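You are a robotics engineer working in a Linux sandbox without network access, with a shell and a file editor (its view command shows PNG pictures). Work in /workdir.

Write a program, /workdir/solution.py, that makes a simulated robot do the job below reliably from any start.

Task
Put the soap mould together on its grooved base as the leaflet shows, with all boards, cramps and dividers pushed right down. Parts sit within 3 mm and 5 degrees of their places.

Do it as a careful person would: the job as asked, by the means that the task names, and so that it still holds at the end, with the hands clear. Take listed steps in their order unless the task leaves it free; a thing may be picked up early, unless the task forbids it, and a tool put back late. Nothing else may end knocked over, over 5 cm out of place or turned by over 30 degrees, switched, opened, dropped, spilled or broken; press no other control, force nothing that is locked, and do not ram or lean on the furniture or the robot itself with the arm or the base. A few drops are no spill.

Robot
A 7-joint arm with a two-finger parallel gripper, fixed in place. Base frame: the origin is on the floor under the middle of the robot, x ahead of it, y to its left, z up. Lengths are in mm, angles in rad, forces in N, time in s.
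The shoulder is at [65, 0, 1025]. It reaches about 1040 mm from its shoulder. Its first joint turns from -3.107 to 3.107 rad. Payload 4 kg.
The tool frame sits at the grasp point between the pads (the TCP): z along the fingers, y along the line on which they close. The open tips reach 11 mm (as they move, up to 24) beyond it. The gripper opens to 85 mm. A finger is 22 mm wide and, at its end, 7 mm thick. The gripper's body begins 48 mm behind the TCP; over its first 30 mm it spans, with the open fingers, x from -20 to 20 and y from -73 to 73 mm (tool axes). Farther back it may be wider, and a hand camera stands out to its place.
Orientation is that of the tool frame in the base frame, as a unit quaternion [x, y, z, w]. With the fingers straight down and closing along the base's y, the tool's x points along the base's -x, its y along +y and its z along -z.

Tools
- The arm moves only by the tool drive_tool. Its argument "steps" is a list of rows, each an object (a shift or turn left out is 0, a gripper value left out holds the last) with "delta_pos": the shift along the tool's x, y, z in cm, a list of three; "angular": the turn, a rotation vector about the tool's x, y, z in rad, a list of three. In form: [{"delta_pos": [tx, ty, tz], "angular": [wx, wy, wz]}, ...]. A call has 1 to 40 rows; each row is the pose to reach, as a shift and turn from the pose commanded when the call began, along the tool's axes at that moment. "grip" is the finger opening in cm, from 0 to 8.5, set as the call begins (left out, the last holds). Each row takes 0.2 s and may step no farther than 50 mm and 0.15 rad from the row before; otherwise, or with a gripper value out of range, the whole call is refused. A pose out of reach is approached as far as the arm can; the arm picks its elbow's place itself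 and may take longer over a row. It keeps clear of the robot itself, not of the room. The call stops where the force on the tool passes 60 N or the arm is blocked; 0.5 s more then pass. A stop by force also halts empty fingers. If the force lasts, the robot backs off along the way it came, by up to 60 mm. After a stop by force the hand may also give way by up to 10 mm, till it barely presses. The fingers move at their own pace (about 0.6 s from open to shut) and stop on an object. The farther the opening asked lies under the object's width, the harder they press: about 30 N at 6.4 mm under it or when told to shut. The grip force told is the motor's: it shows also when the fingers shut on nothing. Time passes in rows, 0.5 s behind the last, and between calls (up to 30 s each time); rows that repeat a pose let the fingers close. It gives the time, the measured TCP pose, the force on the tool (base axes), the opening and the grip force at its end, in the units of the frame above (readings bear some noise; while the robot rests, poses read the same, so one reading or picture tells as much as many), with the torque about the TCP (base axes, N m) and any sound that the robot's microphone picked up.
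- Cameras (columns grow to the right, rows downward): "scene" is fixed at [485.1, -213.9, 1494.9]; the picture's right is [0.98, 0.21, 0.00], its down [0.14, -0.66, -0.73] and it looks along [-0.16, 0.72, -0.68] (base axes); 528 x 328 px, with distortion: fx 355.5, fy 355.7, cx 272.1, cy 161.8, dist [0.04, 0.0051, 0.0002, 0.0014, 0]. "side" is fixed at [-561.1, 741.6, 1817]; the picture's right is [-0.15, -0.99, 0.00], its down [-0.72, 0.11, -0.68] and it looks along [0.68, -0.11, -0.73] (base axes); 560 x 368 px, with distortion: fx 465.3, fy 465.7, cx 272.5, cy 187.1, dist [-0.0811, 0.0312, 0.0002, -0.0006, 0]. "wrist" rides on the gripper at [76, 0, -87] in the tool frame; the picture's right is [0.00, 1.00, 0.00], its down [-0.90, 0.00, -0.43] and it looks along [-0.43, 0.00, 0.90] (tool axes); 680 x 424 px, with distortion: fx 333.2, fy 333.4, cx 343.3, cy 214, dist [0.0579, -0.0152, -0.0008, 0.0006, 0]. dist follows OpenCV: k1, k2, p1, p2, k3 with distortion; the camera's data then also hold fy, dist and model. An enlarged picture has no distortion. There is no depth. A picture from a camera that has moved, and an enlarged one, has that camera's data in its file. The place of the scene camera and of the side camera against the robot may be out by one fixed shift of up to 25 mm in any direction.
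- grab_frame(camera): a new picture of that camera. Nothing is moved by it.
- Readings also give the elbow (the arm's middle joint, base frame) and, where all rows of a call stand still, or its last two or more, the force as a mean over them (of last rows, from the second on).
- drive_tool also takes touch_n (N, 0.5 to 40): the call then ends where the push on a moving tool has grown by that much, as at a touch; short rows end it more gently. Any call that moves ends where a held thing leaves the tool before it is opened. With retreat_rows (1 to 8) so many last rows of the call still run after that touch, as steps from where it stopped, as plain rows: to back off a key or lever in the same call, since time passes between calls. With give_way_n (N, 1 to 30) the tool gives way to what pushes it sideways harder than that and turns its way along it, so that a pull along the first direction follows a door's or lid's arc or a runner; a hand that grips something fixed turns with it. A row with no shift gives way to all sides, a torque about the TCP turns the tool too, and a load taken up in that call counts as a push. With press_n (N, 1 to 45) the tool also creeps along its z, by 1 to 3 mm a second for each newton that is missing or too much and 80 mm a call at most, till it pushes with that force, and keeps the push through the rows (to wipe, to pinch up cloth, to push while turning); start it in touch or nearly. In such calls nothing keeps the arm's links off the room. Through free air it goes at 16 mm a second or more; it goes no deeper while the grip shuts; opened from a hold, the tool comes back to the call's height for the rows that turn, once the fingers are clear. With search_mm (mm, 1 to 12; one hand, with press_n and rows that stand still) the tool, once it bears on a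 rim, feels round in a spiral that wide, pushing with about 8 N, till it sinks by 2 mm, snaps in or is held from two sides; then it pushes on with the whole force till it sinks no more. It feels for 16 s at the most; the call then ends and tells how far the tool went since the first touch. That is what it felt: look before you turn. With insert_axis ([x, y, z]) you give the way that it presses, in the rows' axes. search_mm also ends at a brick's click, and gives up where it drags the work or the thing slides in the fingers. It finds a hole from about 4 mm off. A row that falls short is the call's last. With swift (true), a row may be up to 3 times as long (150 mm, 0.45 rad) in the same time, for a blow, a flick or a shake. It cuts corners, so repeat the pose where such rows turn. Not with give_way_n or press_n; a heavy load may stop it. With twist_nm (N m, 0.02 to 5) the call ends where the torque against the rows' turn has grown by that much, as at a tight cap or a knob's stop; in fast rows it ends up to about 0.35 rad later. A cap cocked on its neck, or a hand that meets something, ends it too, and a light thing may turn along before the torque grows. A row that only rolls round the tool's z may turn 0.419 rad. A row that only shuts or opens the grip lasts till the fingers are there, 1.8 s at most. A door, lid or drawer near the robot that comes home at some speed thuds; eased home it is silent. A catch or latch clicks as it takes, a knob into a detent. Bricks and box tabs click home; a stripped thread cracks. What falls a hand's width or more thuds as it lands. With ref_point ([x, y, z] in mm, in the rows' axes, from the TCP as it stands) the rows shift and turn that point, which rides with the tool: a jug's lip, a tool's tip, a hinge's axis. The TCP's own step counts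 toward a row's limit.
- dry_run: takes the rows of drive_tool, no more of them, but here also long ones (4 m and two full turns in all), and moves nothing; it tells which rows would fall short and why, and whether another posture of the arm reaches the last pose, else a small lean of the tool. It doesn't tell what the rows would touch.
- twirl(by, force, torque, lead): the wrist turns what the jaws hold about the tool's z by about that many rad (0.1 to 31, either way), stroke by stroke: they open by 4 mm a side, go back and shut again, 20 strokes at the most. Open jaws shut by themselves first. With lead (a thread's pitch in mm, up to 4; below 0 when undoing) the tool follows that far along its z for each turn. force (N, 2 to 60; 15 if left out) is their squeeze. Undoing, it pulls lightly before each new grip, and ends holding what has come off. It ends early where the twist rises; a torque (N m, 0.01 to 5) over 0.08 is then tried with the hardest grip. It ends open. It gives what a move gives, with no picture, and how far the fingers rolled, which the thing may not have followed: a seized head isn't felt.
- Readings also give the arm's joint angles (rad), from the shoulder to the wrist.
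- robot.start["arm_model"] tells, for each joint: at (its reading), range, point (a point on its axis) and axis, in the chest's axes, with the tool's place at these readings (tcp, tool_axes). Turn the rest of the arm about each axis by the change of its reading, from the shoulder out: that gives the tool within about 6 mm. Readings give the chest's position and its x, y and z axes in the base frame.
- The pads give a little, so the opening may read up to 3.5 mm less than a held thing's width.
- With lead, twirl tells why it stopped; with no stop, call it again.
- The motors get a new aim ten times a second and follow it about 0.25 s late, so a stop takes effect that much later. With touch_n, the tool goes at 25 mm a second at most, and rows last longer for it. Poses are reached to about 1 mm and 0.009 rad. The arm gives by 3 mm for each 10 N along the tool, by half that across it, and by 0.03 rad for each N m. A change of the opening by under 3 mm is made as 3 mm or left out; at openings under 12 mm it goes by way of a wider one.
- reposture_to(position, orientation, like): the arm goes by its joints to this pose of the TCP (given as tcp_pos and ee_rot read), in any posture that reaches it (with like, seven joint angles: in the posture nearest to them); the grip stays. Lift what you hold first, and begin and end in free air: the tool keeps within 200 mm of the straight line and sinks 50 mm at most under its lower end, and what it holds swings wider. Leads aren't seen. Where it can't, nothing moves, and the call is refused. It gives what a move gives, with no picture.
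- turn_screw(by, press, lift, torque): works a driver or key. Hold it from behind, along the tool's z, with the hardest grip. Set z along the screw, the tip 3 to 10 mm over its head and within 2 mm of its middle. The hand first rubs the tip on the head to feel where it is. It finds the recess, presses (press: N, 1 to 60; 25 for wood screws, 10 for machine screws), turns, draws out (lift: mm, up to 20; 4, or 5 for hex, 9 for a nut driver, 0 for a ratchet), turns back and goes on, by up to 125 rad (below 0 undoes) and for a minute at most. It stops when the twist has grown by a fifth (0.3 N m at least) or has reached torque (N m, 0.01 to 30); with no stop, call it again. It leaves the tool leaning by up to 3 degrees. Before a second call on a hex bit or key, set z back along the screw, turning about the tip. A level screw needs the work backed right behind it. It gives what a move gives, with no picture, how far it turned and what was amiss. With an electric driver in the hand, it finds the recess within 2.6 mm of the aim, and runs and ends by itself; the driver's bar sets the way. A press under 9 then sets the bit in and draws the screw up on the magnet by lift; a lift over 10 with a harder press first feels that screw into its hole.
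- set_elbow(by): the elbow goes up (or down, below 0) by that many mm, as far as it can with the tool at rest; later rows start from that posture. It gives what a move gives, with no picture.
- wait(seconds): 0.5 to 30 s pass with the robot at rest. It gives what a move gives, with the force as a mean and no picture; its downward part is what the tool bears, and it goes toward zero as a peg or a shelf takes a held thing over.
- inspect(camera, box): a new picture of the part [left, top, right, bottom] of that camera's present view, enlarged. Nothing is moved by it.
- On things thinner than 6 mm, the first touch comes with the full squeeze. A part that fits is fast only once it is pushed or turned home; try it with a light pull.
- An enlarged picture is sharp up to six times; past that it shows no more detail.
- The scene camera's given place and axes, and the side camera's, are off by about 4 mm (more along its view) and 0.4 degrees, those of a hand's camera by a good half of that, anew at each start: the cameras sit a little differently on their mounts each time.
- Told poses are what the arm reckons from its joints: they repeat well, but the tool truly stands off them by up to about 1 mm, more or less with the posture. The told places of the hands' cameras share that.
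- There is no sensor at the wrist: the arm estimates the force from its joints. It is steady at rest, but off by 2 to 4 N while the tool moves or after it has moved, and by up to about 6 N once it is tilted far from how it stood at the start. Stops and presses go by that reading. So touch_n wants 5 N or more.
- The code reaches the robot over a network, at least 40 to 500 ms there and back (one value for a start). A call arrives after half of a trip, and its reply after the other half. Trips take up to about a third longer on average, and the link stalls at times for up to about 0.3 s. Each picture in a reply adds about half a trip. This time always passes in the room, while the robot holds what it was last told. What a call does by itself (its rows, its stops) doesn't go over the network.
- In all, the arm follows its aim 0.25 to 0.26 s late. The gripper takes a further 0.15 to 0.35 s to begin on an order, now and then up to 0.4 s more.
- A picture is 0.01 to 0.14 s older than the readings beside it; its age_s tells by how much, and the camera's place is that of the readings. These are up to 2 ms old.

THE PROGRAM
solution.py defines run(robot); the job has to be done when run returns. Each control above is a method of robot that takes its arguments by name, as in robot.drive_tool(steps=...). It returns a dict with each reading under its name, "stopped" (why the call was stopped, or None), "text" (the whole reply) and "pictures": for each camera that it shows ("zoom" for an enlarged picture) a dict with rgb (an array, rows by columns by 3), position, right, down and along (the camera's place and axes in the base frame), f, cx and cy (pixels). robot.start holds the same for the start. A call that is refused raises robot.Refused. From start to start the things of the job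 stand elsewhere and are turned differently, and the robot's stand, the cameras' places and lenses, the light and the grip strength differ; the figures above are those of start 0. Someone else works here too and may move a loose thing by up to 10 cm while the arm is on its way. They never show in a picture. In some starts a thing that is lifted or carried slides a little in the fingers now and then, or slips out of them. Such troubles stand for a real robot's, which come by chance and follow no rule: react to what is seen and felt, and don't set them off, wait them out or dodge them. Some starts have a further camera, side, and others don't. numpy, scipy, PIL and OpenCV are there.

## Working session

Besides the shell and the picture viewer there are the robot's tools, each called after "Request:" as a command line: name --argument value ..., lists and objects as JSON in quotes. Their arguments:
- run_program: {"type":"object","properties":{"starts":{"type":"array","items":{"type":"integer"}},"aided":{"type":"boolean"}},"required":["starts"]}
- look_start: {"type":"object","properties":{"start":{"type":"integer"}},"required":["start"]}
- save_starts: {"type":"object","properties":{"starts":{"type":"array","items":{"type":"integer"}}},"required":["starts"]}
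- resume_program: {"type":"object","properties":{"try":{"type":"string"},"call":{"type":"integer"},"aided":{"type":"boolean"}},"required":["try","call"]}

Start 0 reads:
time_s: 0.0
tcp_pos: [5.5, 422.8, 986.8]
ee_rot: [0.0, 1.0, 0.0, 0.0]
ft_force: [0.0, 0.0, 0.0]
moment: [0.0, 0.0, 0.0]
grip_width: 85.2
gripper_force: 0.1
joint angles: [1.59, 0.342, -0.145, 1.642, 0.054, 1.161, 1.393]
elbow: [62.9, 140.0, 1421.9]
chest position: [-0.2, -0.1, 1024.7]
chest axes: [[1.0, -0.0003, 0.0], [0.0003, 1.0, 0.0], [0.0, 0.0, 1.0]]
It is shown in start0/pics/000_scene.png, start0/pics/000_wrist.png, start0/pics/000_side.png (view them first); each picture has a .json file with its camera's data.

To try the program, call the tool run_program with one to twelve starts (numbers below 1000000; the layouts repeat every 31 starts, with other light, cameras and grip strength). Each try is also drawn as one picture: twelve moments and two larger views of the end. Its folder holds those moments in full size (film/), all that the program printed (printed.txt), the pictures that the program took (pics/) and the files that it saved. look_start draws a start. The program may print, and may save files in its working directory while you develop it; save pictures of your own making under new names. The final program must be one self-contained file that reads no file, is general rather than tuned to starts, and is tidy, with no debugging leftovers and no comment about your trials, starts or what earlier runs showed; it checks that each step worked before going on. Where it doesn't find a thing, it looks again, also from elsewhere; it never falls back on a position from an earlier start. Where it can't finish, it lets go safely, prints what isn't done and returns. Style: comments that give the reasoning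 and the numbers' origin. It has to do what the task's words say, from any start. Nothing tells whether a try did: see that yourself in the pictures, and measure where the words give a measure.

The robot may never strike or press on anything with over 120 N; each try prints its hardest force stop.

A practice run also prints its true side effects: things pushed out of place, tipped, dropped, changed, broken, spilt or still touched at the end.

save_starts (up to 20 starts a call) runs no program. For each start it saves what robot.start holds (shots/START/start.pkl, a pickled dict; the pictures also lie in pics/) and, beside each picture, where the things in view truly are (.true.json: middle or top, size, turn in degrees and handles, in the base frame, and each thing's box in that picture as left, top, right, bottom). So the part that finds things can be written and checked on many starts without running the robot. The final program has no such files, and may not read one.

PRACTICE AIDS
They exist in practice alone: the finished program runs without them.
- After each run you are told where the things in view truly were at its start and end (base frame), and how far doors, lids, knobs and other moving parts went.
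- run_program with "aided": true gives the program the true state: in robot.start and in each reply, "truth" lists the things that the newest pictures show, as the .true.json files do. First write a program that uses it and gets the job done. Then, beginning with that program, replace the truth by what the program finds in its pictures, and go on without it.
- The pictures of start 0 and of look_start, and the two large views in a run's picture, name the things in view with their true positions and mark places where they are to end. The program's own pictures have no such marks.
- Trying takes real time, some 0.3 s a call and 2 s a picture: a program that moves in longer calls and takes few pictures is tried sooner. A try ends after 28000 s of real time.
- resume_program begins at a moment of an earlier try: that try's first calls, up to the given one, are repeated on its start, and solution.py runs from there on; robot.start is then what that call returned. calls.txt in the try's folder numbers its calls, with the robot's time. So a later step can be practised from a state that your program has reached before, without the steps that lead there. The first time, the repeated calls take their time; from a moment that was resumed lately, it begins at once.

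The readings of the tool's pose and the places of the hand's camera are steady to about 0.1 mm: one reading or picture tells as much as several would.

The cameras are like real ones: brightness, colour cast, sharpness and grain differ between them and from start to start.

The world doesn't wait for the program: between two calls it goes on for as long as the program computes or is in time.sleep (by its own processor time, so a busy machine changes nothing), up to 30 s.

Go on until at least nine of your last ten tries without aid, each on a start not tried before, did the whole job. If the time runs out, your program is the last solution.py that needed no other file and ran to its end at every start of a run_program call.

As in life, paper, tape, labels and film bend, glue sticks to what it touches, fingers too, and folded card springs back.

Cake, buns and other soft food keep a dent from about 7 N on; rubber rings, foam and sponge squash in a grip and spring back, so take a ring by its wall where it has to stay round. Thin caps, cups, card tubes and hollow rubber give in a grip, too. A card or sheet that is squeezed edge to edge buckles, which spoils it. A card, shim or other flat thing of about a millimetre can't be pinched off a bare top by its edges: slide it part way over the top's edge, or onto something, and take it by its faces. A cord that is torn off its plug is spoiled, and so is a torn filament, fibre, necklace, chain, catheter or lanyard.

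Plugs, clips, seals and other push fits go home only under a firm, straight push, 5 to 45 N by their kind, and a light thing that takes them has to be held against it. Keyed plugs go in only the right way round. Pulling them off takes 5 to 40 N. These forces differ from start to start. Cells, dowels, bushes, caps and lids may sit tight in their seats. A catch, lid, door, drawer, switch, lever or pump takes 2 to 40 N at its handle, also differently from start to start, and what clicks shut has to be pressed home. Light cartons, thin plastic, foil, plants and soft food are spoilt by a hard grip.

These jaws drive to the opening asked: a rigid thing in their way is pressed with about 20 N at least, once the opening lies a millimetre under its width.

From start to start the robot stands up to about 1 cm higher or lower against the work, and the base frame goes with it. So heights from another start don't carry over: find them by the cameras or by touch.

```bash
cd /workdir; ls -laR . | head -50; cat start0/pics/*.json; nproc; free -g; python3 -c "import cv2, numpy, scipy; print(cv2.__version__, numpy.__version__, scipy.__version__)"
```

```text
.:
total 16
drwxr-xr-x  4 agent agent 4096 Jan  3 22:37 .
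drwxr-xr-x 22 root  root  4096 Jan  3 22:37 ..
drwxr-xr-x  2 agent agent 4096 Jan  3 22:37 pics
drwxr-xr-x  3 agent agent 4096 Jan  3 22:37 start0

./pics:
total 8
drwxr-xr-x 2 agent agent 4096 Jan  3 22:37 .
drwxr-xr-x 4 agent agent 4096 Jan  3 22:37 ..

./start0:
total 12
drwxr-xr-x 3 agent agent 4096 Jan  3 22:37 .
drwxr-xr-x 4 agent agent 4096 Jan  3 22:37 ..
drwxr-xr-x 2 agent agent 4096 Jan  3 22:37 pics

./start0/pics:
total 956
drwxr-xr-x 2 agent agent   4096 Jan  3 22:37 .
drwxr-xr-x 3 agent agent   4096 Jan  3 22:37 ..
-rw-r--r-- 1 agent agent    269 Jan  1  1970 000_scene.json
-rw-r--r-- 1 agent agent 275095 Jan  1  1970 000_scene.png
-rw-r--r-- 1 agent agent    275 Jan  1  1970 000_side.json
-rw-r--r-- 1 agent agent 289097 Jan  1  1970 000_side.png
-rw-r--r-- 1 agent agent    272 Jan  1  1970 000_wrist.json
-rw-r--r-- 1 agent agent 385519 Jan  1  1970 000_wrist.png
{"position": [485.1, -213.9, 1494.9], "right": [0.9773, 0.2116, 0.0], "down": [0.144, -0.6649, -0.733], "along": [-0.1551, 0.7164, -0.6803], "f": 355.5, "cx": 272.1, "cy": 161.8, "fy": 355.7, "dist": [0.04, 0.0051, 0.0002, 0.0014, 0], "model": "radial", "age_s": 0.085}{"position": [-561.1, 741.6, 1817.0], "right": [-0.1545, -0.988, 0.0], "down": [-0.721, 0.1127, -0.6837], "along": [0.6755, -0.1056, -0.7298], "f": 465.3, "cx": 272.5, "cy": 187.1, "fy": 465.7, "dist": [-0.0811, 0.0312, 0.0002, -0.0006, 0], "model": "radial", "age_s": 0.084}{"position": [-69.9, 423.2, 1074.3], "right": [0.0008, 1.0, -0.002], "down": [0.9024, 0.0001, 0.4308], "along": [0.4308, -0.0021, -0.9024], "f": 333.2, "cx": 343.3, "cy": 214.0, "fy": 333.4, "dist": [0.0579, -0.0152, -0.0008, 0.0006, 0], "model": "radial", "age_s": 0.077}2
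               total        used        free      shared  buff/cache   available
Mem:               3           0           3           0           0           3
Swap:              0           0           0
4.12.0 2.3.5 1.16.1
```

View /workdir/start0/pics/000_scene.png

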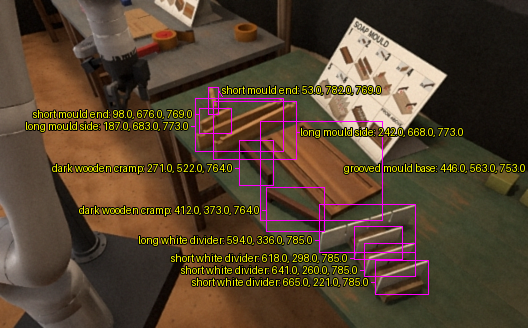

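View /workdir/start0/pics/000_wrist.png

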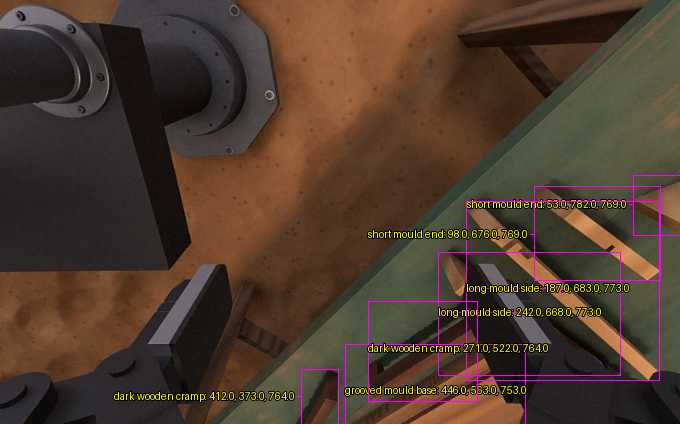

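View /workdir/start0/pics/000_side.png

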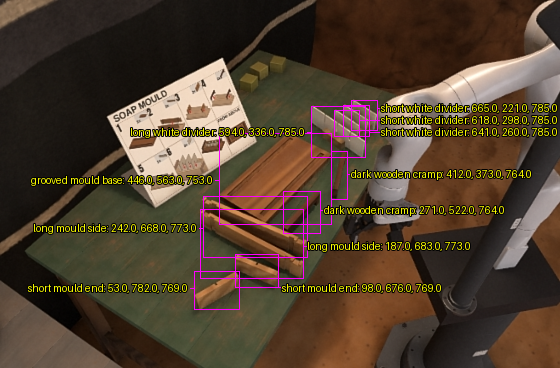

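Request:
save_starts --starts '[0,1,2,3,4,5,6,7,8,9,10,11,12,13,14,15,16,17,18,19]'

```text
shots/0: start.pkl, pics/000_scene.true.json, pics/000_wrist.true.json, pics/000_side.true.json
shots/1: start.pkl, pics/000_scene.true.json, pics/000_wrist.true.json, pics/000_side.true.json
shots/2: start.pkl, pics/000_scene.true.json, pics/000_wrist.true.json, pics/000_side.true.json
shots/3: start.pkl, pics/000_scene.true.json, pics/000_wrist.true.json, pics/000_side.true.json
shots/4: start.pkl, pics/000_scene.true.json, pics/000_wrist.true.json, pics/000_side.true.json
shots/5: start.pkl, pics/000_scene.true.json, pics/000_wrist.true.json, pics/000_side.true.json
shots/6: start.pkl, pics/000_scene.true.json, pics/000_wrist.true.json, pics/000_side.true.json
shots/7: start.pkl, pics/000_scene.true.json, pics/000_wrist.true.json, pics/000_side.true.json
shots/8: start.pkl, pics/000_scene.true.json, pics/000_wrist.true.json, pics/000_side.true.json
shots/9: start.pkl, pics/000_scene.true.json, pics/000_wrist.true.json, pics/000_side.true.json
shots/10: start.pkl, pics/000_scene.true.json, pics/000_wrist.true.json, pics/000_side.true.json
shots/11: start.pkl, pics/000_scene.true.json, pics/000_wrist.true.json, pics/000_side.true.json
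shots/12: start.pkl, pics/000_scene.true.json, pics/000_wrist.true.json, pics/000_side.true.json
shots/13: start.pkl, pics/000_scene.true.json, pics/000_wrist.true.json, pics/000_side.true.json
shots/14: start.pkl, pics/000_scene.true.json, pics/000_wrist.true.json, pics/000_side.true.json
shots/15: start.pkl, pics/000_scene.true.json, pics/000_wrist.true.json, pics/000_side.true.json
shots/16: start.pkl, pics/000_scene.true.json, pics/000_wrist.true.json, pics/000_side.true.json
shots/17: start.pkl, pics/000_scene.true.json, pics/000_wrist.true.json, pics/000_side.true.json
shots/18: start.pkl, pics/000_scene.true.json, pics/000_wrist.true.json, pics/000_side.true.json
shots/19: start.pkl, pics/000_scene.true.json, pics/000_wrist.true.json, pics/000_side.true.json
```

Request:
save_starts --starts '[20,21,22,23,24,25,26,27,28,29,30]'

```text
shots/20: start.pkl, pics/000_scene.true.json, pics/000_wrist.true.json, pics/000_side.true.json
shots/21: start.pkl, pics/000_scene.true.json, pics/000_wrist.true.json, pics/000_side.true.json
shots/22: start.pkl, pics/000_scene.true.json, pics/000_wrist.true.json, pics/000_side.true.json
shots/23: start.pkl, pics/000_scene.true.json, pics/000_wrist.true.json, pics/000_side.true.json
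shots/24: start.pkl, pics/000_scene.true.json, pics/000_wrist.true.json, pics/000_side.true.json
shots/25: start.pkl, pics/000_scene.true.json, pics/000_wrist.true.json, pics/000_side.true.json
shots/26: start.pkl, pics/000_scene.true.json, pics/000_wrist.true.json, pics/000_side.true.json
shots/27: start.pkl, pics/000_scene.true.json, pics/000_wrist.true.json, pics/000_side.true.json
shots/28: start.pkl, pics/000_scene.true.json, pics/000_wrist.true.json, pics/000_side.true.json
shots/29: start.pkl, pics/000_scene.true.json, pics/000_wrist.true.json, pics/000_side.true.json
shots/30: start.pkl, pics/000_scene.true.json, pics/000_wrist.true.json, pics/000_side.true.json
```

```bash
cd /workdir; cat > solution.py <<'E'
def run(robot):
    print({k:(v if k!='pictures' else list(v)) for k,v in robot.start.items()})
    r=robot.inspect(camera="scene", box=[305,10,455,165])
    print(r['text'])
    print({k:(v if k!='rgb' else v.shape) for k,v in r['pictures']['zoom'].items()})
    robot.inspect(camera="side", box=[100,50,265,210])
    robot.inspect(camera="scene", box=[185,80,325,190])
    robot.inspect(camera="scene", box=[235,115,395,235])
    robot.inspect(camera="scene", box=[310,195,440,305])
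    robot.inspect(camera="side", box=[185,185,325,315])
    robot.inspect(camera="side", box=[225,95,385,235])
E
```

```text
(no output)
```

Request:
run_program --starts '[0]' --aided true

```text
start 0: the program ran to its end; ended at 1 s after 7 calls; force stops 0; side effects: none; picture: runs/003_start0/film.png
truly, at the start (base frame, mm): grooved mould base middle [446.0, 563.0, 753.0], turned -46.0 degrees; long mould side middle [242.0, 668.0, 773.0], turned 53.0 degrees; short mould end middle [53.0, 782.0, 769.0], turned 26.0 degrees; dark wooden cramp middle [412.0, 373.0, 764.0], turned 66.0 degrees; long mould side middle [187.0, 683.0, 773.0], turned 49.0 degrees; short mould end middle [98.0, 676.0, 769.0], turned -35.0 degrees; dark wooden cramp middle [271.0, 522.0, 764.0], turned 44.0 degrees; long white divider middle [594.0, 336.0, 785.0], turned 32.0 degrees; short white divider middle [618.0, 298.0, 785.0], turned -58.0 degrees; short white divider middle [641.0, 260.0, 785.0], turned -58.0 degrees; short white divider middle [665.0, 221.0, 785.0], turned -58.0 degrees
truly, at the end (base frame, mm): grooved mould base middle [446.0, 563.0, 753.0], turned -46.0 degrees; long mould side middle [242.0, 668.0, 773.0], turned 53.0 degrees; short mould end middle [53.0, 782.0, 769.0], turned 26.0 degrees; dark wooden cramp middle [412.0, 373.0, 764.0], turned 66.0 degrees; long mould side middle [187.0, 683.0, 773.0], turned 49.0 degrees; short mould end middle [98.0, 676.0, 769.0], turned -35.0 degrees; dark wooden cramp middle [271.0, 522.0, 764.0], turned 44.0 degrees; long white divider middle [594.0, 336.0, 785.0], turned 32.0 degrees; short white divider middle [618.0, 298.0, 785.0], turned -58.0 degrees; short white divider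 middle [641.0, 260.0, 785.0], turned -58.0 degrees; short white divider middle [665.0, 221.0, 785.0], turned -58.0 degrees
.0, 14.0, 62.0], 'yaw': 53.0, 'tilt': 0, 'foot_top_z': [742.0, 804.0]}, {'name': 'short mould end', 'centre': [53.0, 782.0, 769.0], 'size': [14.0, 119.0, 55.0], 'yaw': 26.0, 'tilt': 0, 'foot_top_z': [742.0, 797.0]}, {'name': 'dark wooden cramp', 'centre': [412.0, 373.0, 764.0], 'size': [16.0, 169.0, 44.0], 'yaw': 66.0, 'tilt': 0, 'foot_top_z': [742.0, 786.0]}, {'name': 'long mould side', 'centre': [187.0, 683.0, 773.0], 'size': [326.0, 14.0, 62.0], 'yaw': 49.0, 'tilt': 0, 'foot_top_z': [742.0, 804.0]}, {'name': 'short mould end', 'centre': [98.0, 676.0, 769.0], 'size': [14.0, 119.0, 55.0], 'yaw': -35.0, 'tilt': 0, 'foot_top_z': [742.0, 797.0]}, {'name': 'dark wooden cramp', 'centre': [271.0, 522.0, 764.0], 'size': [16.0, 169.0, 44.0], 'yaw': 44.0, 'tilt': 0, 'foot_top_z': [742.0, 786.0]}, {'name': 'long white divider', 'centre': [594.0, 336.0, 785.0], 'size': [243.0, 4.0, 70.0], 'yaw': 32.0, 'tilt': 0, 'foot_top_z': [750.0, 820.0]}, {'name': 'short white divider', 'centre': [618.0, 298.0, 785.0], 'size': [4.0, 109.0, 70.0], 'yaw': -58.0, 'tilt': 0, 'foot_top_z': [750.0, 820.0]}, {'name': 'short white divider', 'centre': [641.0, 260.0, 785.0], 'size': [4.0, 109.0, 70.0], 'yaw': -58.0, 'tilt': 0, 'foot_top_z': [750.0, 820.0]}, {'name': 'short white divider', 'centre': [665.0, 221.0, 785.0], 'size': [4.0, 109.0, 70.0], 'yaw': -58.0, 'tilt': 0, 'foot_top_z': [750.0, 820.0]}], 'pictures': ['scene', 'wrist', 'side'], 'arm_model': {'at': [1.58965, 0.34208, -0.14573, 1.64323, 0.05341, 1.16082, 1.39295], 'range': [[-3.05433, 3.05433], [-2.19911, 2.19911], [-3.05433, 3.05433], [0.03491, 2.53073], [-3.05433, 3.05433], [-2.04204, 2.04204], [-3.05433, 3.05433]],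 'point': [[60.0, 0.0, -128.4], [65.4, 0.1, 0.0], [70.4, 70.8, 198.2], [62.8, 140.3, 396.7], [22.8, 327.4, 313.8], [5.5, 423.0, 271.6], [5.3, 422.9, 104.1]], 'axis': [[0.0, 0.0, 1.0], [-0.9998, -0.0189, 0.0], [0.0063, -0.3353, -0.9421], [-0.9867, -0.1554, 0.0487], [0.1618, -0.9025, 0.3991], [-0.9843, -0.1766, -0.0002], [-0.0003, 0.0005, 1.0]], 'slides': [False, False, False, False, False, False, False], 'tcp': [5.4, 422.8, -37.9], 'tool_axes': [[-1.0, 0.0002, -0.0003], [0.0002, 1.0, -0.0005], [0.0003, -0.0005, -1.0]]}}
2.14 times; it has an f, cx and cy of its own
{'position': array([ 485.1, -213.9, 1494.9]), 'right': array([0.9773, 0.2116, 0.    ]), 'down': array([ 0.144 , -0.6649, -0.733 ]), 'along': array([-0.1551,  0.7164, -0.6803]), 'f': 759.3, 'cx': 36.2, 'cy': 321.5, 'age_s': 0.078, 'rgb': (328, 528, 3)}
```

```bash
cd /workdir; ls -R runs | head -50; head -c 2500 runs/003_start0/printed.txt; echo; cat shots/0/pics/000_scene.true.json; cat runs/003_start0/calls.txt
```

```text
runs:
003_start0

runs/003_start0:
calls.txt
film
film.png
pics
printed.txt
solution.py

runs/003_start0/film:
00_0s.png
01_0s.png
02_0s.png
03_0s.png
04_0s.png
05_0s.png
06_1s.png
07_1s.png
08_1s.png
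09_1s.png
10_1s.png
11_1s.png

runs/003_start0/pics:
000_scene.json
000_scene.png
000_side.json
000_side.png
000_wrist.json
000_wrist.png
001_zoom.json
001_zoom.png
002_zoom.json
002_zoom.png
003_zoom.json
003_zoom.png
004_zoom.json
004_zoom.png
005_zoom.json
005_zoom.png
006_zoom.json
006_zoom.png
007_zoom.json
007_zoom.png
{'stopped': None, 'text': 'time_s: 0.0\ntcp_pos: [5.5, 422.8, 986.8]\nee_rot: [0.0, 1.0, 0.0, 0.0]\nft_force: [0.0, 0.0, 0.0]\nmoment: [0.0, 0.0, 0.0]\ngrip_width: 85.2\ngripper_force: 0.1\njoint angles: [1.59, 0.342, -0.145, 1.642, 0.054, 1.161, 1.393]\nelbow: [62.9, 140.0, 1421.9]\nchest position: [-0.2, -0.1, 1024.7]\nchest axes: [[1.0, -0.0003, 0.0], [0.0003, 1.0, 0.0], [0.0, 0.0, 1.0]]', 'time_s': 0.0, 'tcp_pos': [5.5, 422.8, 986.8], 'ee_rot': [0.0, 1.0, 0.0, 0.0], 'ft_force': [0.0, 0.0, 0.0], 'moment': [0.0, 0.0, 0.0], 'grip_width': 85.2, 'gripper_force': 0.1, 'joint angles': [1.59, 0.342, -0.145, 1.642, 0.054, 1.161, 1.393], 'elbow': [62.9, 140.0, 1421.9], 'chest position': [-0.2, -0.1, 1024.7], 'chest axes': [[1.0, -0.0003, 0.0], [0.0003, 1.0, 0.0], [0.0, 0.0, 1.0]], 'truth': [{'name': 'grooved mould base', 'centre': [446.0, 563.0, 753.0], 'size': [360.0, 176.0, 22.0], 'yaw': -46.0, 'tilt': 0, 'foot_top_z': [742.0, 764.0]}, {'name': 'long mould side', 'centre': [242.0, 668.0, 773.0], 'size': [326.0, 14.0, 62.0], 'yaw': 53.0, 'tilt': 0, 'foot_top_z': [742.0, 804.0]}, {'name': 'short mould end', 'centre': [53.0, 782.0, 769.0], 'size': [14.0, 119.0, 55.0], 'yaw': 26.0, 'tilt': 0, 'foot_top_z': [742.0, 797.0]}, {'name': 'dark wooden cramp', 'centre': [412.0, 373.0, 764.0], 'size': [16.0, 169.0, 44.0], 'yaw': 66.0, 'tilt': 0, 'foot_top_z': [742.0, 786.0]}, {'name': 'long mould side', 'centre': [187.0, 683.0, 773.0], 'size': [326.0, 14.0, 62.0], 'yaw':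 49.0, 'tilt': 0, 'foot_top_z': [742.0, 804.0]}, {'name': 'short mould end', 'centre': [98.0, 676.0, 769.0], 'size': [14.0, 119.0, 55.0], 'yaw': -35.0, 'tilt': 0, 'foot_top_z': [742.0, 797.0]}, {'name': 'dark wooden cramp', 'centre': [271.0, 522.0, 764.0], 'size': [16.0, 169.0, 44.0], 'yaw': 44.0, 'tilt': 0, 'foot_top_z': [742.0, 786.0]}, {'name': 'long white divider', 'centre': [594.0, 336.0, 785.0], 'size': [243.0, 4.0, 70.0], 'yaw': 32.0, 'tilt': 0, 'foot_top_z': [750.0, 820.0]}, {'name': 'short white divider', 'centre': [618.0, 298.0, 785.0], 'size': [4.0, 109.0, 70.0], 'yaw': -58.0, 'tilt': 0, 'foot_top_z': [750.0, 820.0]}, {'name': 'short white divider', 'centre': [641.0, 260.0, 785.0], 'size': [4.0, 109.0, 70.0], 'yaw': -58.0, 'tilt': 0, 'foot_top_z': [750.0, 820.0]}, {'name': 'short white divider', 'centre': [665.0, 221.0, 785.0], 'size': [4.0, 109.0, 70.0], 'yaw': -58.0, 'tilt': 0, 'foot_top_z': [750.0, 820.0]}], 'pictures': ['scene', 'wrist', 'side'], 'arm_model': {'at': [1.58965, 0.34208, -0.1457
{"time_s": 0.0, "things": [{"name": "grooved mould base", "centre": [446.0, 563.0, 753.0], "size": [360.0, 176.0, 22.0], "yaw": -46.0, "tilt": 0, "foot_top_z": [742.0, 764.0], "box": [260, 121, 382, 220]}, {"name": "long mould side", "centre": [242.0, 668.0, 773.0], "size": [326.0, 14.0, 62.0], "yaw": 53.0, "tilt": 0, "foot_top_z": [742.0, 804.0], "box": [213, 101, 296, 159]}, {"name": "short mould end", "centre": [53.0, 782.0, 769.0], "size": [14.0, 119.0, 55.0], "yaw": 26.0, "tilt": 0, "foot_top_z": [742.0, 797.0], "box": [208, 87, 218, 114]}, {"name": "dark wooden cramp", "centre": [412.0, 373.0, 764.0], "size": [16.0, 169.0, 44.0], "yaw": 66.0, "tilt": 0, "foot_top_z": [742.0, 786.0], "box": [266, 187, 324, 231]}, {"name": "long mould side", "centre": [187.0, 683.0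, 773.0], "size": [326.0, 14.0, 62.0], "yaw": 49.0, "tilt": 0, "foot_top_z": [742.0, 804.0], "box": [195, 98, 283, 151]}, {"name": "short mould end", "centre": [98.0, 676.0, 769.0], "size": [14.0, 119.0, 55.0], "yaw": -35.0, "tilt": 0, "foot_top_z": [742.0, 797.0], "box": [199, 108, 231, 133]}, {"name": "dark wooden cramp", "centre": [271.0, 522.0, 764.0], "size": [16.0, 169.0, 44.0], "yaw": 44.0, "tilt": 0, "foot_top_z": [742.0, 786.0], "box": [239, 140, 273, 185]}, {"name": "long white divider", "centre": [594.0, 336.0, 785.0], "size": [243.0, 4.0, 70.0], "yaw": 32.0, "tilt": 0, "foot_top_z": [750.0, 820.0], "box": [319, 204, 415, 252]}, {"name": "short white divider", "centre": [618.0, 298.0, 785.0], "size": [4.0, 109.0, 70.0], "yaw": -58.0, "tilt": 0, "foot_top_z": [750.0, 820.0], "box": [354, 226, 402, 259]}, {"name": "short white divider", "centre": [641.0, 260.0, 785.0], "size": [4.0, 109.0, 70.0], "yaw": -58.0, "tilt": 0, "foot_top_z": [750.0, 820.0], "box": [364, 243, 415, 276]}, {"name": "short white divider", "centre": [665.0, 221.0, 785.0], "size": [4.0, 109.0, 70.0], "yaw": -58.0, "tilt": 0, "foot_top_z": [750.0, 820.0], "box": [375, 260, 428, 294]}]}1 0.1 s inspect
2 0.2 s inspect
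3 0.3 s inspect
4 0.3 s inspect
5 0.5 s inspect
6 0.6 s inspect
7 0.6 s inspect
```

View /workdir/runs/003_start0/film.png

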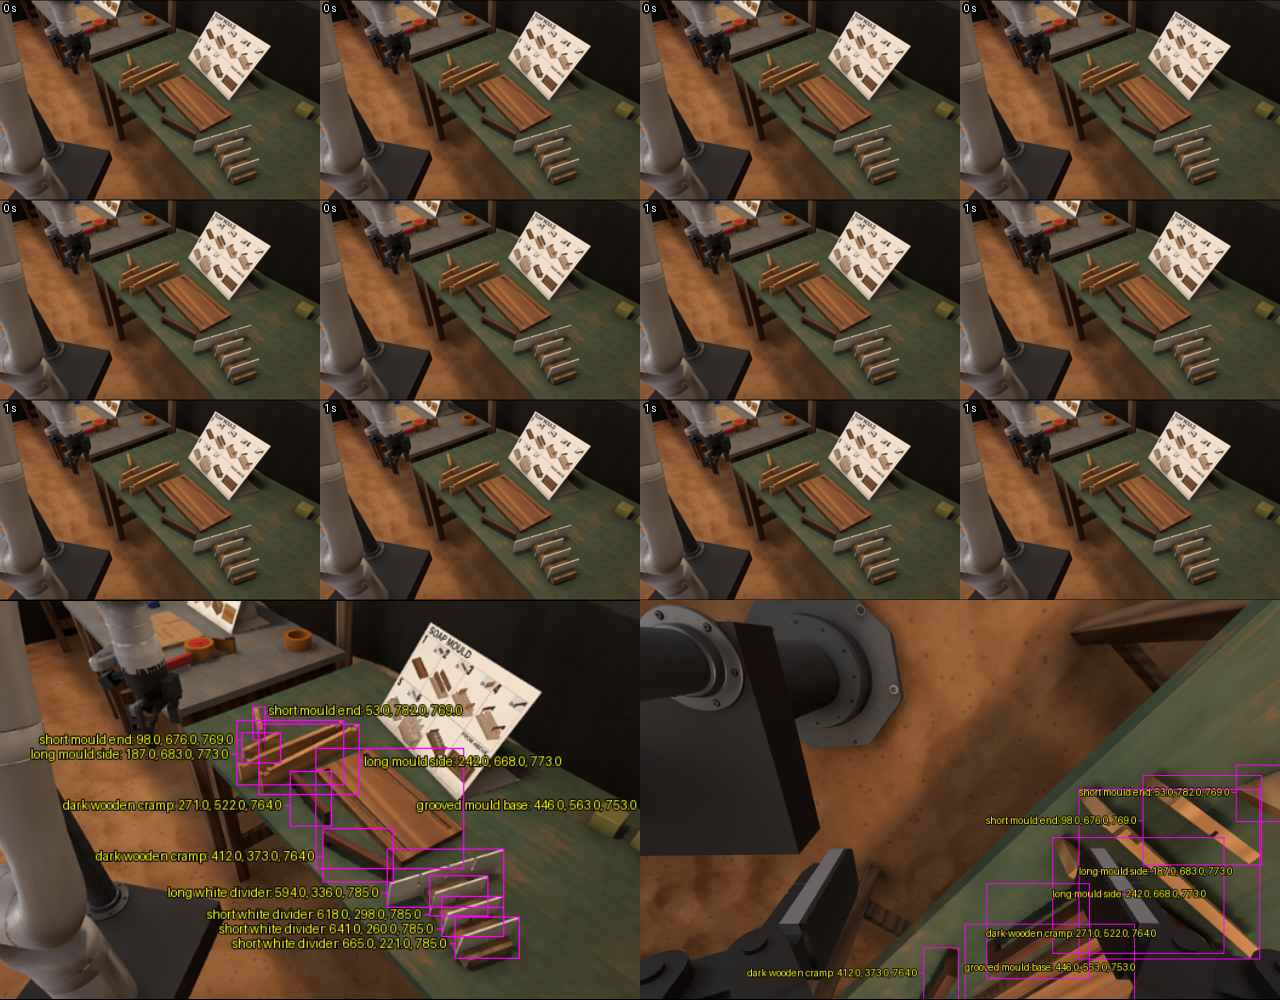

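```bash
cd /workdir; mkdir -p tmp; cat > mont.py <<'E'
import sys, cv2, numpy as np
def mont(files, out, cols=2, scale=1.0):
    ims=[cv2.imread(f) if isinstance(f,str) else f for f in files]
    ims=[cv2.resize(i,None,fx=scale,fy=scale,interpolation=cv2.INTER_CUBIC if scale>1 else cv2.INTER_AREA) for i in ims]
    h=max(i.shape[0] for i in ims); w=max(i.shape[1] for i in ims)
    rows=(len(ims)+cols-1)//cols
    M=np.zeros((rows*h,cols*w,3),np.uint8)
    for k,i in enumerate(ims):
        M[k//cols*h:k//cols*h+i.shape[0],k%cols*w:k%cols*w+i.shape[1]]=i
        if isinstance(files[k],str): cv2.putText(M,'/'.join(files[k].split('/')[-3:]),(k%cols*w+3,k//cols*h+12),0,0.4,(0,255,255),1)
    cv2.imwrite(out,M)
if __name__=='__main__':
    mont(sys.argv[4:],sys.argv[1],int(sys.argv[2]),float(sys.argv[3]))
E
python3 mont.py tmp/a.png 2 1.6 runs/003_start0/pics/00[1-6]_zoom.png
python3 - <<'E'
import json,pickle
for s in range(31):
    d={}
    st=pickle.load(open(f'shots/{s}/start.pkl','rb'))
    t=json.load(open(f'shots/{s}/pics/000_scene.true.json'))['things']
    print(s, st['tcp_pos'], list(st['pictures']), st['pictures']['scene']['position'], st['pictures']['scene']['rgb'].shape, st['pictures']['wrist']['rgb'].shape, len(t))
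    seen=set()
    o=''
    for x in t:
        if x['name'] not in seen:
            seen.add(x['name']); o+=f"{x['size']} "
    print('    ',t[0]['centre'],t[0]['yaw'],o)
E
```

```text
0 [5.5, 422.8, 986.8] ['scene', 'wrist', 'side'] [ 485.1 -213.9 1494.9] (328, 528, 3) (424, 680, 3) 11
     [446.0, 563.0, 753.0] -46.0 [360.0, 176.0, 22.0] [326.0, 14.0, 62.0] [14.0, 119.0, 55.0] [16.0, 169.0, 44.0] [243.0, 4.0, 70.0] [4.0, 109.0, 70.0] 
1 [254.0, 383.2, 1008.8] ['scene', 'wrist', 'side'] [-425.5  554.5 1469.5] (328, 528, 3) (424, 680, 3) 11
     [440.0, 413.0, 744.0] -52.0 [360.0, 176.0, 22.0] [326.0, 14.0, 62.0] [14.0, 119.0, 55.0] [16.0, 169.0, 44.0] [243.0, 4.0, 70.0] [4.0, 109.0, 70.0] 
2 [474.8, 265.2, 1008.8] ['scene', 'wrist', 'side'] [ 664.3 -381.3 1370.5] (328, 528, 3) (424, 680, 3) 13
     [473.0, 441.0, 753.0] -39.0 [360.0, 176.0, 22.0] [326.0, 14.0, 62.0] [14.0, 119.0, 55.0] [16.0, 169.0, 44.0] [243.0, 4.0, 70.0] [4.0, 109.0, 70.0] [180.0, 90.0, 30.0] [420.0, 193.0, 265.0] 
3 [29.6, 459.1, 1029.0] ['scene', 'wrist', 'side'] [ 568.6 -123.9 1652.4] (328, 528, 3) (424, 680, 3) 11
     [510.0, 441.0, 741.0] -48.0 [360.0, 176.0, 22.0] [326.0, 14.0, 62.0] [14.0, 119.0, 55.0] [16.0, 169.0, 44.0] [243.0, 4.0, 70.0] [4.0, 109.0, 70.0] 
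4 [275.5, 434.0, 1001.5] ['scene', 'wrist', 'side'] [-637.6  478.  1746.1] (328, 528, 3) (424, 680, 3) 12
     [344.0, 476.0, 756.0] -40.0 [360.0, 176.0, 22.0] [326.0, 14.0, 62.0] [14.0, 119.0, 55.0] [16.0, 169.0, 44.0] [243.0, 4.0, 70.0] [4.0, 109.0, 70.0] [420.0, 193.0, 265.0] 
5 [136.8, 438.7, 990.9] ['scene', 'wrist', 'side'] [ 429.9 -455.6 1367.9] (328, 528, 3) (424, 680, 3) 11
     [531.0, 377.0, 748.0] -52.0 [360.0, 176.0, 22.0] [326.0, 14.0, 62.0] [14.0, 119.0, 55.0] [16.0, 169.0, 44.0] [243.0, 4.0, 70.0] [4.0, 109.0, 70.0] 
6 [471.5, -40.4, 1047.4] ['scene', 'wrist', 'side'] [ 152.9  543.8 1630.2] (328, 528, 3) (424, 680, 3) 12
     [660.0, 180.0, 759.0] -87.0 [360.0, 176.0, 22.0] [326.0, 14.0, 62.0] [14.0, 119.0, 55.0] [16.0, 169.0, 44.0] [243.0, 4.0, 70.0] [4.0, 109.0, 70.0] [180.0, 90.0, 30.0] 
7 [475.4, 263.6, 1000.0] ['scene', 'wrist', 'side'] [-953.   744.6 1956. ] (328, 528, 3) (424, 680, 3) 12
     [454.0, 560.0, 742.0] 141.0 [360.0, 176.0, 22.0] [326.0, 14.0, 62.0] [14.0, 119.0, 55.0] [16.0, 169.0, 44.0] [243.0, 4.0, 70.0] [4.0, 109.0, 70.0] [180.0, 90.0, 30.0] 
8 [174.1, 425.6, 983.4] ['scene', 'wrist', 'side'] [ 839.4 -903.6 1846.3] (328, 528, 3) (424, 680, 3) 11
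     [473.0, 441.0, 751.0] -45.0 [360.0, 176.0, 22.0] [326.0, 14.0, 62.0] [14.0, 119.0, 55.0] [16.0, 169.0, 44.0] [243.0, 4.0, 70.0] [4.0, 109.0, 70.0] 
9 [454.7, 68.2, 1040.9] ['scene', 'wrist', 'side'] [-173.1  544.  1654.4] (328, 528, 3) (424, 680, 3) 12
     [476.0, 524.0, 750.0] -47.0 [360.0, 176.0, 22.0] [326.0, 14.0, 62.0] [14.0, 119.0, 55.0] [16.0, 169.0, 44.0] [243.0, 4.0, 70.0] [4.0, 109.0, 70.0] [180.0, 90.0, 30.0] 
10 [309.3, 340.2, 1065.3] ['scene', 'wrist', 'side'] [ 616.9 -609.7 1679.8] (328, 528, 3) (424, 680, 3) 11
     [425.0, 427.0, 756.0] -49.0 [360.0, 176.0, 22.0] [326.0, 14.0, 62.0] [14.0, 119.0, 55.0] [16.0, 169.0, 44.0] [243.0, 4.0, 70.0] [4.0, 109.0, 70.0] 
11 [68.6, 370.3, 1076.0] ['scene', 'wrist', 'side'] [ 597.8  -22.5 1646.1] (328, 528, 3) (424, 680, 3) 11
     [378.0, 500.0, 742.0] -34.0 [360.0, 176.0, 22.0] [326.0, 14.0, 62.0] [14.0, 119.0, 55.0] [16.0, 169.0, 44.0] [243.0, 4.0, 70.0] [4.0, 109.0, 70.0] 
12 [211.4, 408.2, 1027.1] ['scene', 'wrist', 'side'] [ 526.2 -182.7 1668.1] (328, 528, 3) (424, 680, 3) 11
     [469.0, 463.0, 756.0] -46.0 [360.0, 176.0, 22.0] [326.0, 14.0, 62.0] [14.0, 119.0, 55.0] [16.0, 169.0, 44.0] [243.0, 4.0, 70.0] [4.0, 109.0, 70.0] 
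13 [13.1, 459.9, 985.8] ['scene', 'wrist', 'side'] [ 408.9 -173.3 1621.4] (328, 528, 3) (424, 680, 3) 11
     [332.0, 475.0, 747.0] -58.0 [360.0, 176.0, 22.0] [326.0, 14.0, 62.0] [14.0, 119.0, 55.0] [16.0, 169.0, 44.0] [243.0, 4.0, 70.0] [4.0, 109.0, 70.0] 
14 [472.5, 219.6, 1044.4] ['scene', 'wrist', 'side'] [-167.5  466.7 1509.2] (328, 528, 3) (424, 680, 3) 12
     [520.0, 461.0, 747.0] -53.0 [360.0, 176.0, 22.0] [326.0, 14.0, 62.0] [14.0, 119.0, 55.0] [16.0, 169.0, 44.0] [243.0, 4.0, 70.0] [4.0, 109.0, 70.0] [180.0, 90.0, 30.0] 
15 [296.3, 351.9, 1052.0] ['scene', 'wrist', 'side'] [ 685.5 -346.4 1355.6] (328, 528, 3) (424, 680, 3) 11
     [480.0, 447.0, 746.0] -38.0 [360.0, 176.0, 22.0] [326.0, 14.0, 62.0] [14.0, 119.0, 55.0] [16.0, 169.0, 44.0] [243.0, 4.0, 70.0] [4.0, 109.0, 70.0] 
16 [455.3, 61.0, 1077.0] ['scene', 'wrist', 'side'] [-277.   396.9 1606.7] (328, 528, 3) (424, 680, 3) 12
     [428.0, 424.0, 749.0] -47.0 [360.0, 176.0, 22.0] [326.0, 14.0, 62.0] [14.0, 119.0, 55.0] [16.0, 169.0, 44.0] [243.0, 4.0, 70.0] [4.0, 109.0, 70.0] [180.0, 90.0, 30.0] 
17 [500.0, -213.0, 1055.2] ['scene', 'wrist', 'side'] [ 119.1  666.7 1514.5] (328, 528, 3) (424, 680, 3) 12
     [612.0, 78.0, 744.0] -93.0 [360.0, 176.0, 22.0] [326.0, 14.0, 62.0] [14.0, 119.0, 55.0] [16.0, 169.0, 44.0] [243.0, 4.0, 70.0] [4.0, 109.0, 70.0] [180.0, 90.0, 30.0] 
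18 [65.0, 455.1, 1062.8] ['scene', 'wrist', 'side'] [ 478.6 -269.5 1422.8] (328, 528, 3) (424, 680, 3) 11
     [496.0, 498.0, 741.0] -38.0 [360.0, 176.0, 22.0] [326.0, 14.0, 62.0] [14.0, 119.0, 55.0] [16.0, 169.0, 44.0] [243.0, 4.0, 70.0] [4.0, 109.0, 70.0] 
19 [452.6, 80.6, 1028.2] ['scene', 'wrist', 'side'] [ -72.3  505.8 1466.5] (328, 528, 3) (424, 680, 3) 12
     [653.0, 120.0, 761.0] -88.0 [360.0, 176.0, 22.0] [326.0, 14.0, 62.0] [14.0, 119.0, 55.0] [16.0, 169.0, 44.0] [243.0, 4.0, 70.0] [4.0, 109.0, 70.0] [180.0, 90.0, 30.0] 
20 [-49.4, 430.1, 1041.6] ['scene', 'wrist', 'side'] [-241.  671. 1640.] (328, 528, 3) (424, 680, 3) 11
     [319.0, 541.0, 745.0] -37.0 [360.0, 176.0, 22.0] [326.0, 14.0, 62.0] [14.0, 119.0, 55.0] [16.0, 169.0, 44.0] [243.0, 4.0, 70.0] [4.0, 109.0, 70.0] 
21 [460.6, -1.6, 1073.6] ['scene', 'wrist', 'side'] [ 666.6 -199.  1600.1] (328, 528, 3) (424, 680, 3) 12
     [520.0, 460.0, 755.0] 134.0 [360.0, 176.0, 22.0] [326.0, 14.0, 62.0] [14.0, 119.0, 55.0] [16.0, 169.0, 44.0] [243.0, 4.0, 70.0] [4.0, 109.0, 70.0] [180.0, 90.0, 30.0] 
22 [511.4, 151.6, 1023.2] ['scene', 'wrist', 'side'] [-376.5  655.7 1403.2] (328, 528, 3) (424, 680, 3) 12
     [417.0, 486.0, 743.0] -36.0 [360.0, 176.0, 22.0] [326.0, 14.0, 62.0] [14.0, 119.0, 55.0] [16.0, 169.0, 44.0] [243.0, 4.0, 70.0] [4.0, 109.0, 70.0] [180.0, 90.0, 30.0] 
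23 [237.5, 378.4, 1084.2] ['scene', 'wrist', 'side'] [ 297.6 -342.7 1575.4] (328, 528, 3) (424, 680, 3) 11
     [419.0, 379.0, 752.0] -53.0 [360.0, 176.0, 22.0] [326.0, 14.0, 62.0] [14.0, 119.0, 55.0] [16.0, 169.0, 44.0] [243.0, 4.0, 70.0] [4.0, 109.0, 70.0] 
24 [456.6, 50.4, 1079.6] ['scene', 'wrist', 'side'] [-107.7 1006.2 1649.1] (328, 528, 3) (424, 680, 3) 12
     [593.0, 86.0, 759.0] -88.0 [360.0, 176.0, 22.0] [326.0, 14.0, 62.0] [14.0, 119.0, 55.0] [16.0, 169.0, 44.0] [243.0, 4.0, 70.0] [4.0, 109.0, 70.0] [180.0, 90.0, 30.0] 
25 [259.8, 408.1, 1038.8] ['scene', 'wrist', 'side'] [-284.   403.7 1558.6] (328, 528, 3) (424, 680, 3) 11
     [416.0, 463.0, 756.0] -39.0 [360.0, 176.0, 22.0] [326.0, 14.0, 62.0] [14.0, 119.0, 55.0] [16.0, 169.0, 44.0] [243.0, 4.0, 70.0] [4.0, 109.0, 70.0] 
26 [438.8, -136.8, 1069.7] ['scene', 'wrist', 'side'] [ 161.   764.5 1482.4] (328, 528, 3) (424, 680, 3) 12
     [556.0, 137.0, 755.0] -82.0 [360.0, 176.0, 22.0] [326.0, 14.0, 62.0] [14.0, 119.0, 55.0] [16.0, 169.0, 44.0] [243.0, 4.0, 70.0] [4.0, 109.0, 70.0] [180.0, 90.0, 30.0] 
27 [214.4, 407.1, 984.2] ['scene', 'wrist', 'side'] [ 526.  -251.3 1567.2] (328, 528, 3) (424, 680, 3) 11
     [472.0, 495.0, 750.0] -41.0 [360.0, 176.0, 22.0] [326.0, 14.0, 62.0] [14.0, 119.0, 55.0] [16.0, 169.0, 44.0] [243.0, 4.0, 70.0] [4.0, 109.0, 70.0] 
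28 [412.6, 156.7, 1079.7] ['scene', 'wrist', 'side'] [-256.   451.4 1607.4] (328, 528, 3) (424, 680, 3) 12
     [430.0, 532.0, 743.0] -51.0 [360.0, 176.0, 22.0] [326.0, 14.0, 62.0] [14.0, 119.0, 55.0] [16.0, 169.0, 44.0] [243.0, 4.0, 70.0] [4.0, 109.0, 70.0] [180.0, 90.0, 30.0] 
29 [381.5, 186.1, 1017.7] ['scene', 'wrist', 'side'] [-175.1  678.3 1621.3] (328, 528, 3) (424, 680, 3) 12
     [434.0, 493.0, 756.0] -37.0 [360.0, 176.0, 22.0] [326.0, 14.0, 62.0] [14.0, 119.0, 55.0] [16.0, 169.0, 44.0] [243.0, 4.0, 70.0] [4.0, 109.0, 70.0] [180.0, 90.0, 30.0] 
30 [459.9, -16.3, 1073.4] ['scene', 'wrist', 'side'] [-139.6  816.5 1823.2] (328, 528, 3) (424, 680, 3) 12
     [559.0, 205.0, 742.0] -77.0 [360.0, 176.0, 22.0] [326.0, 14.0, 62.0] [14.0, 119.0, 55.0] [16.0, 169.0, 44.0] [243.0, 4.0, 70.0] [4.0, 109.0, 70.0] [180.0, 90.0, 30.0] 
```

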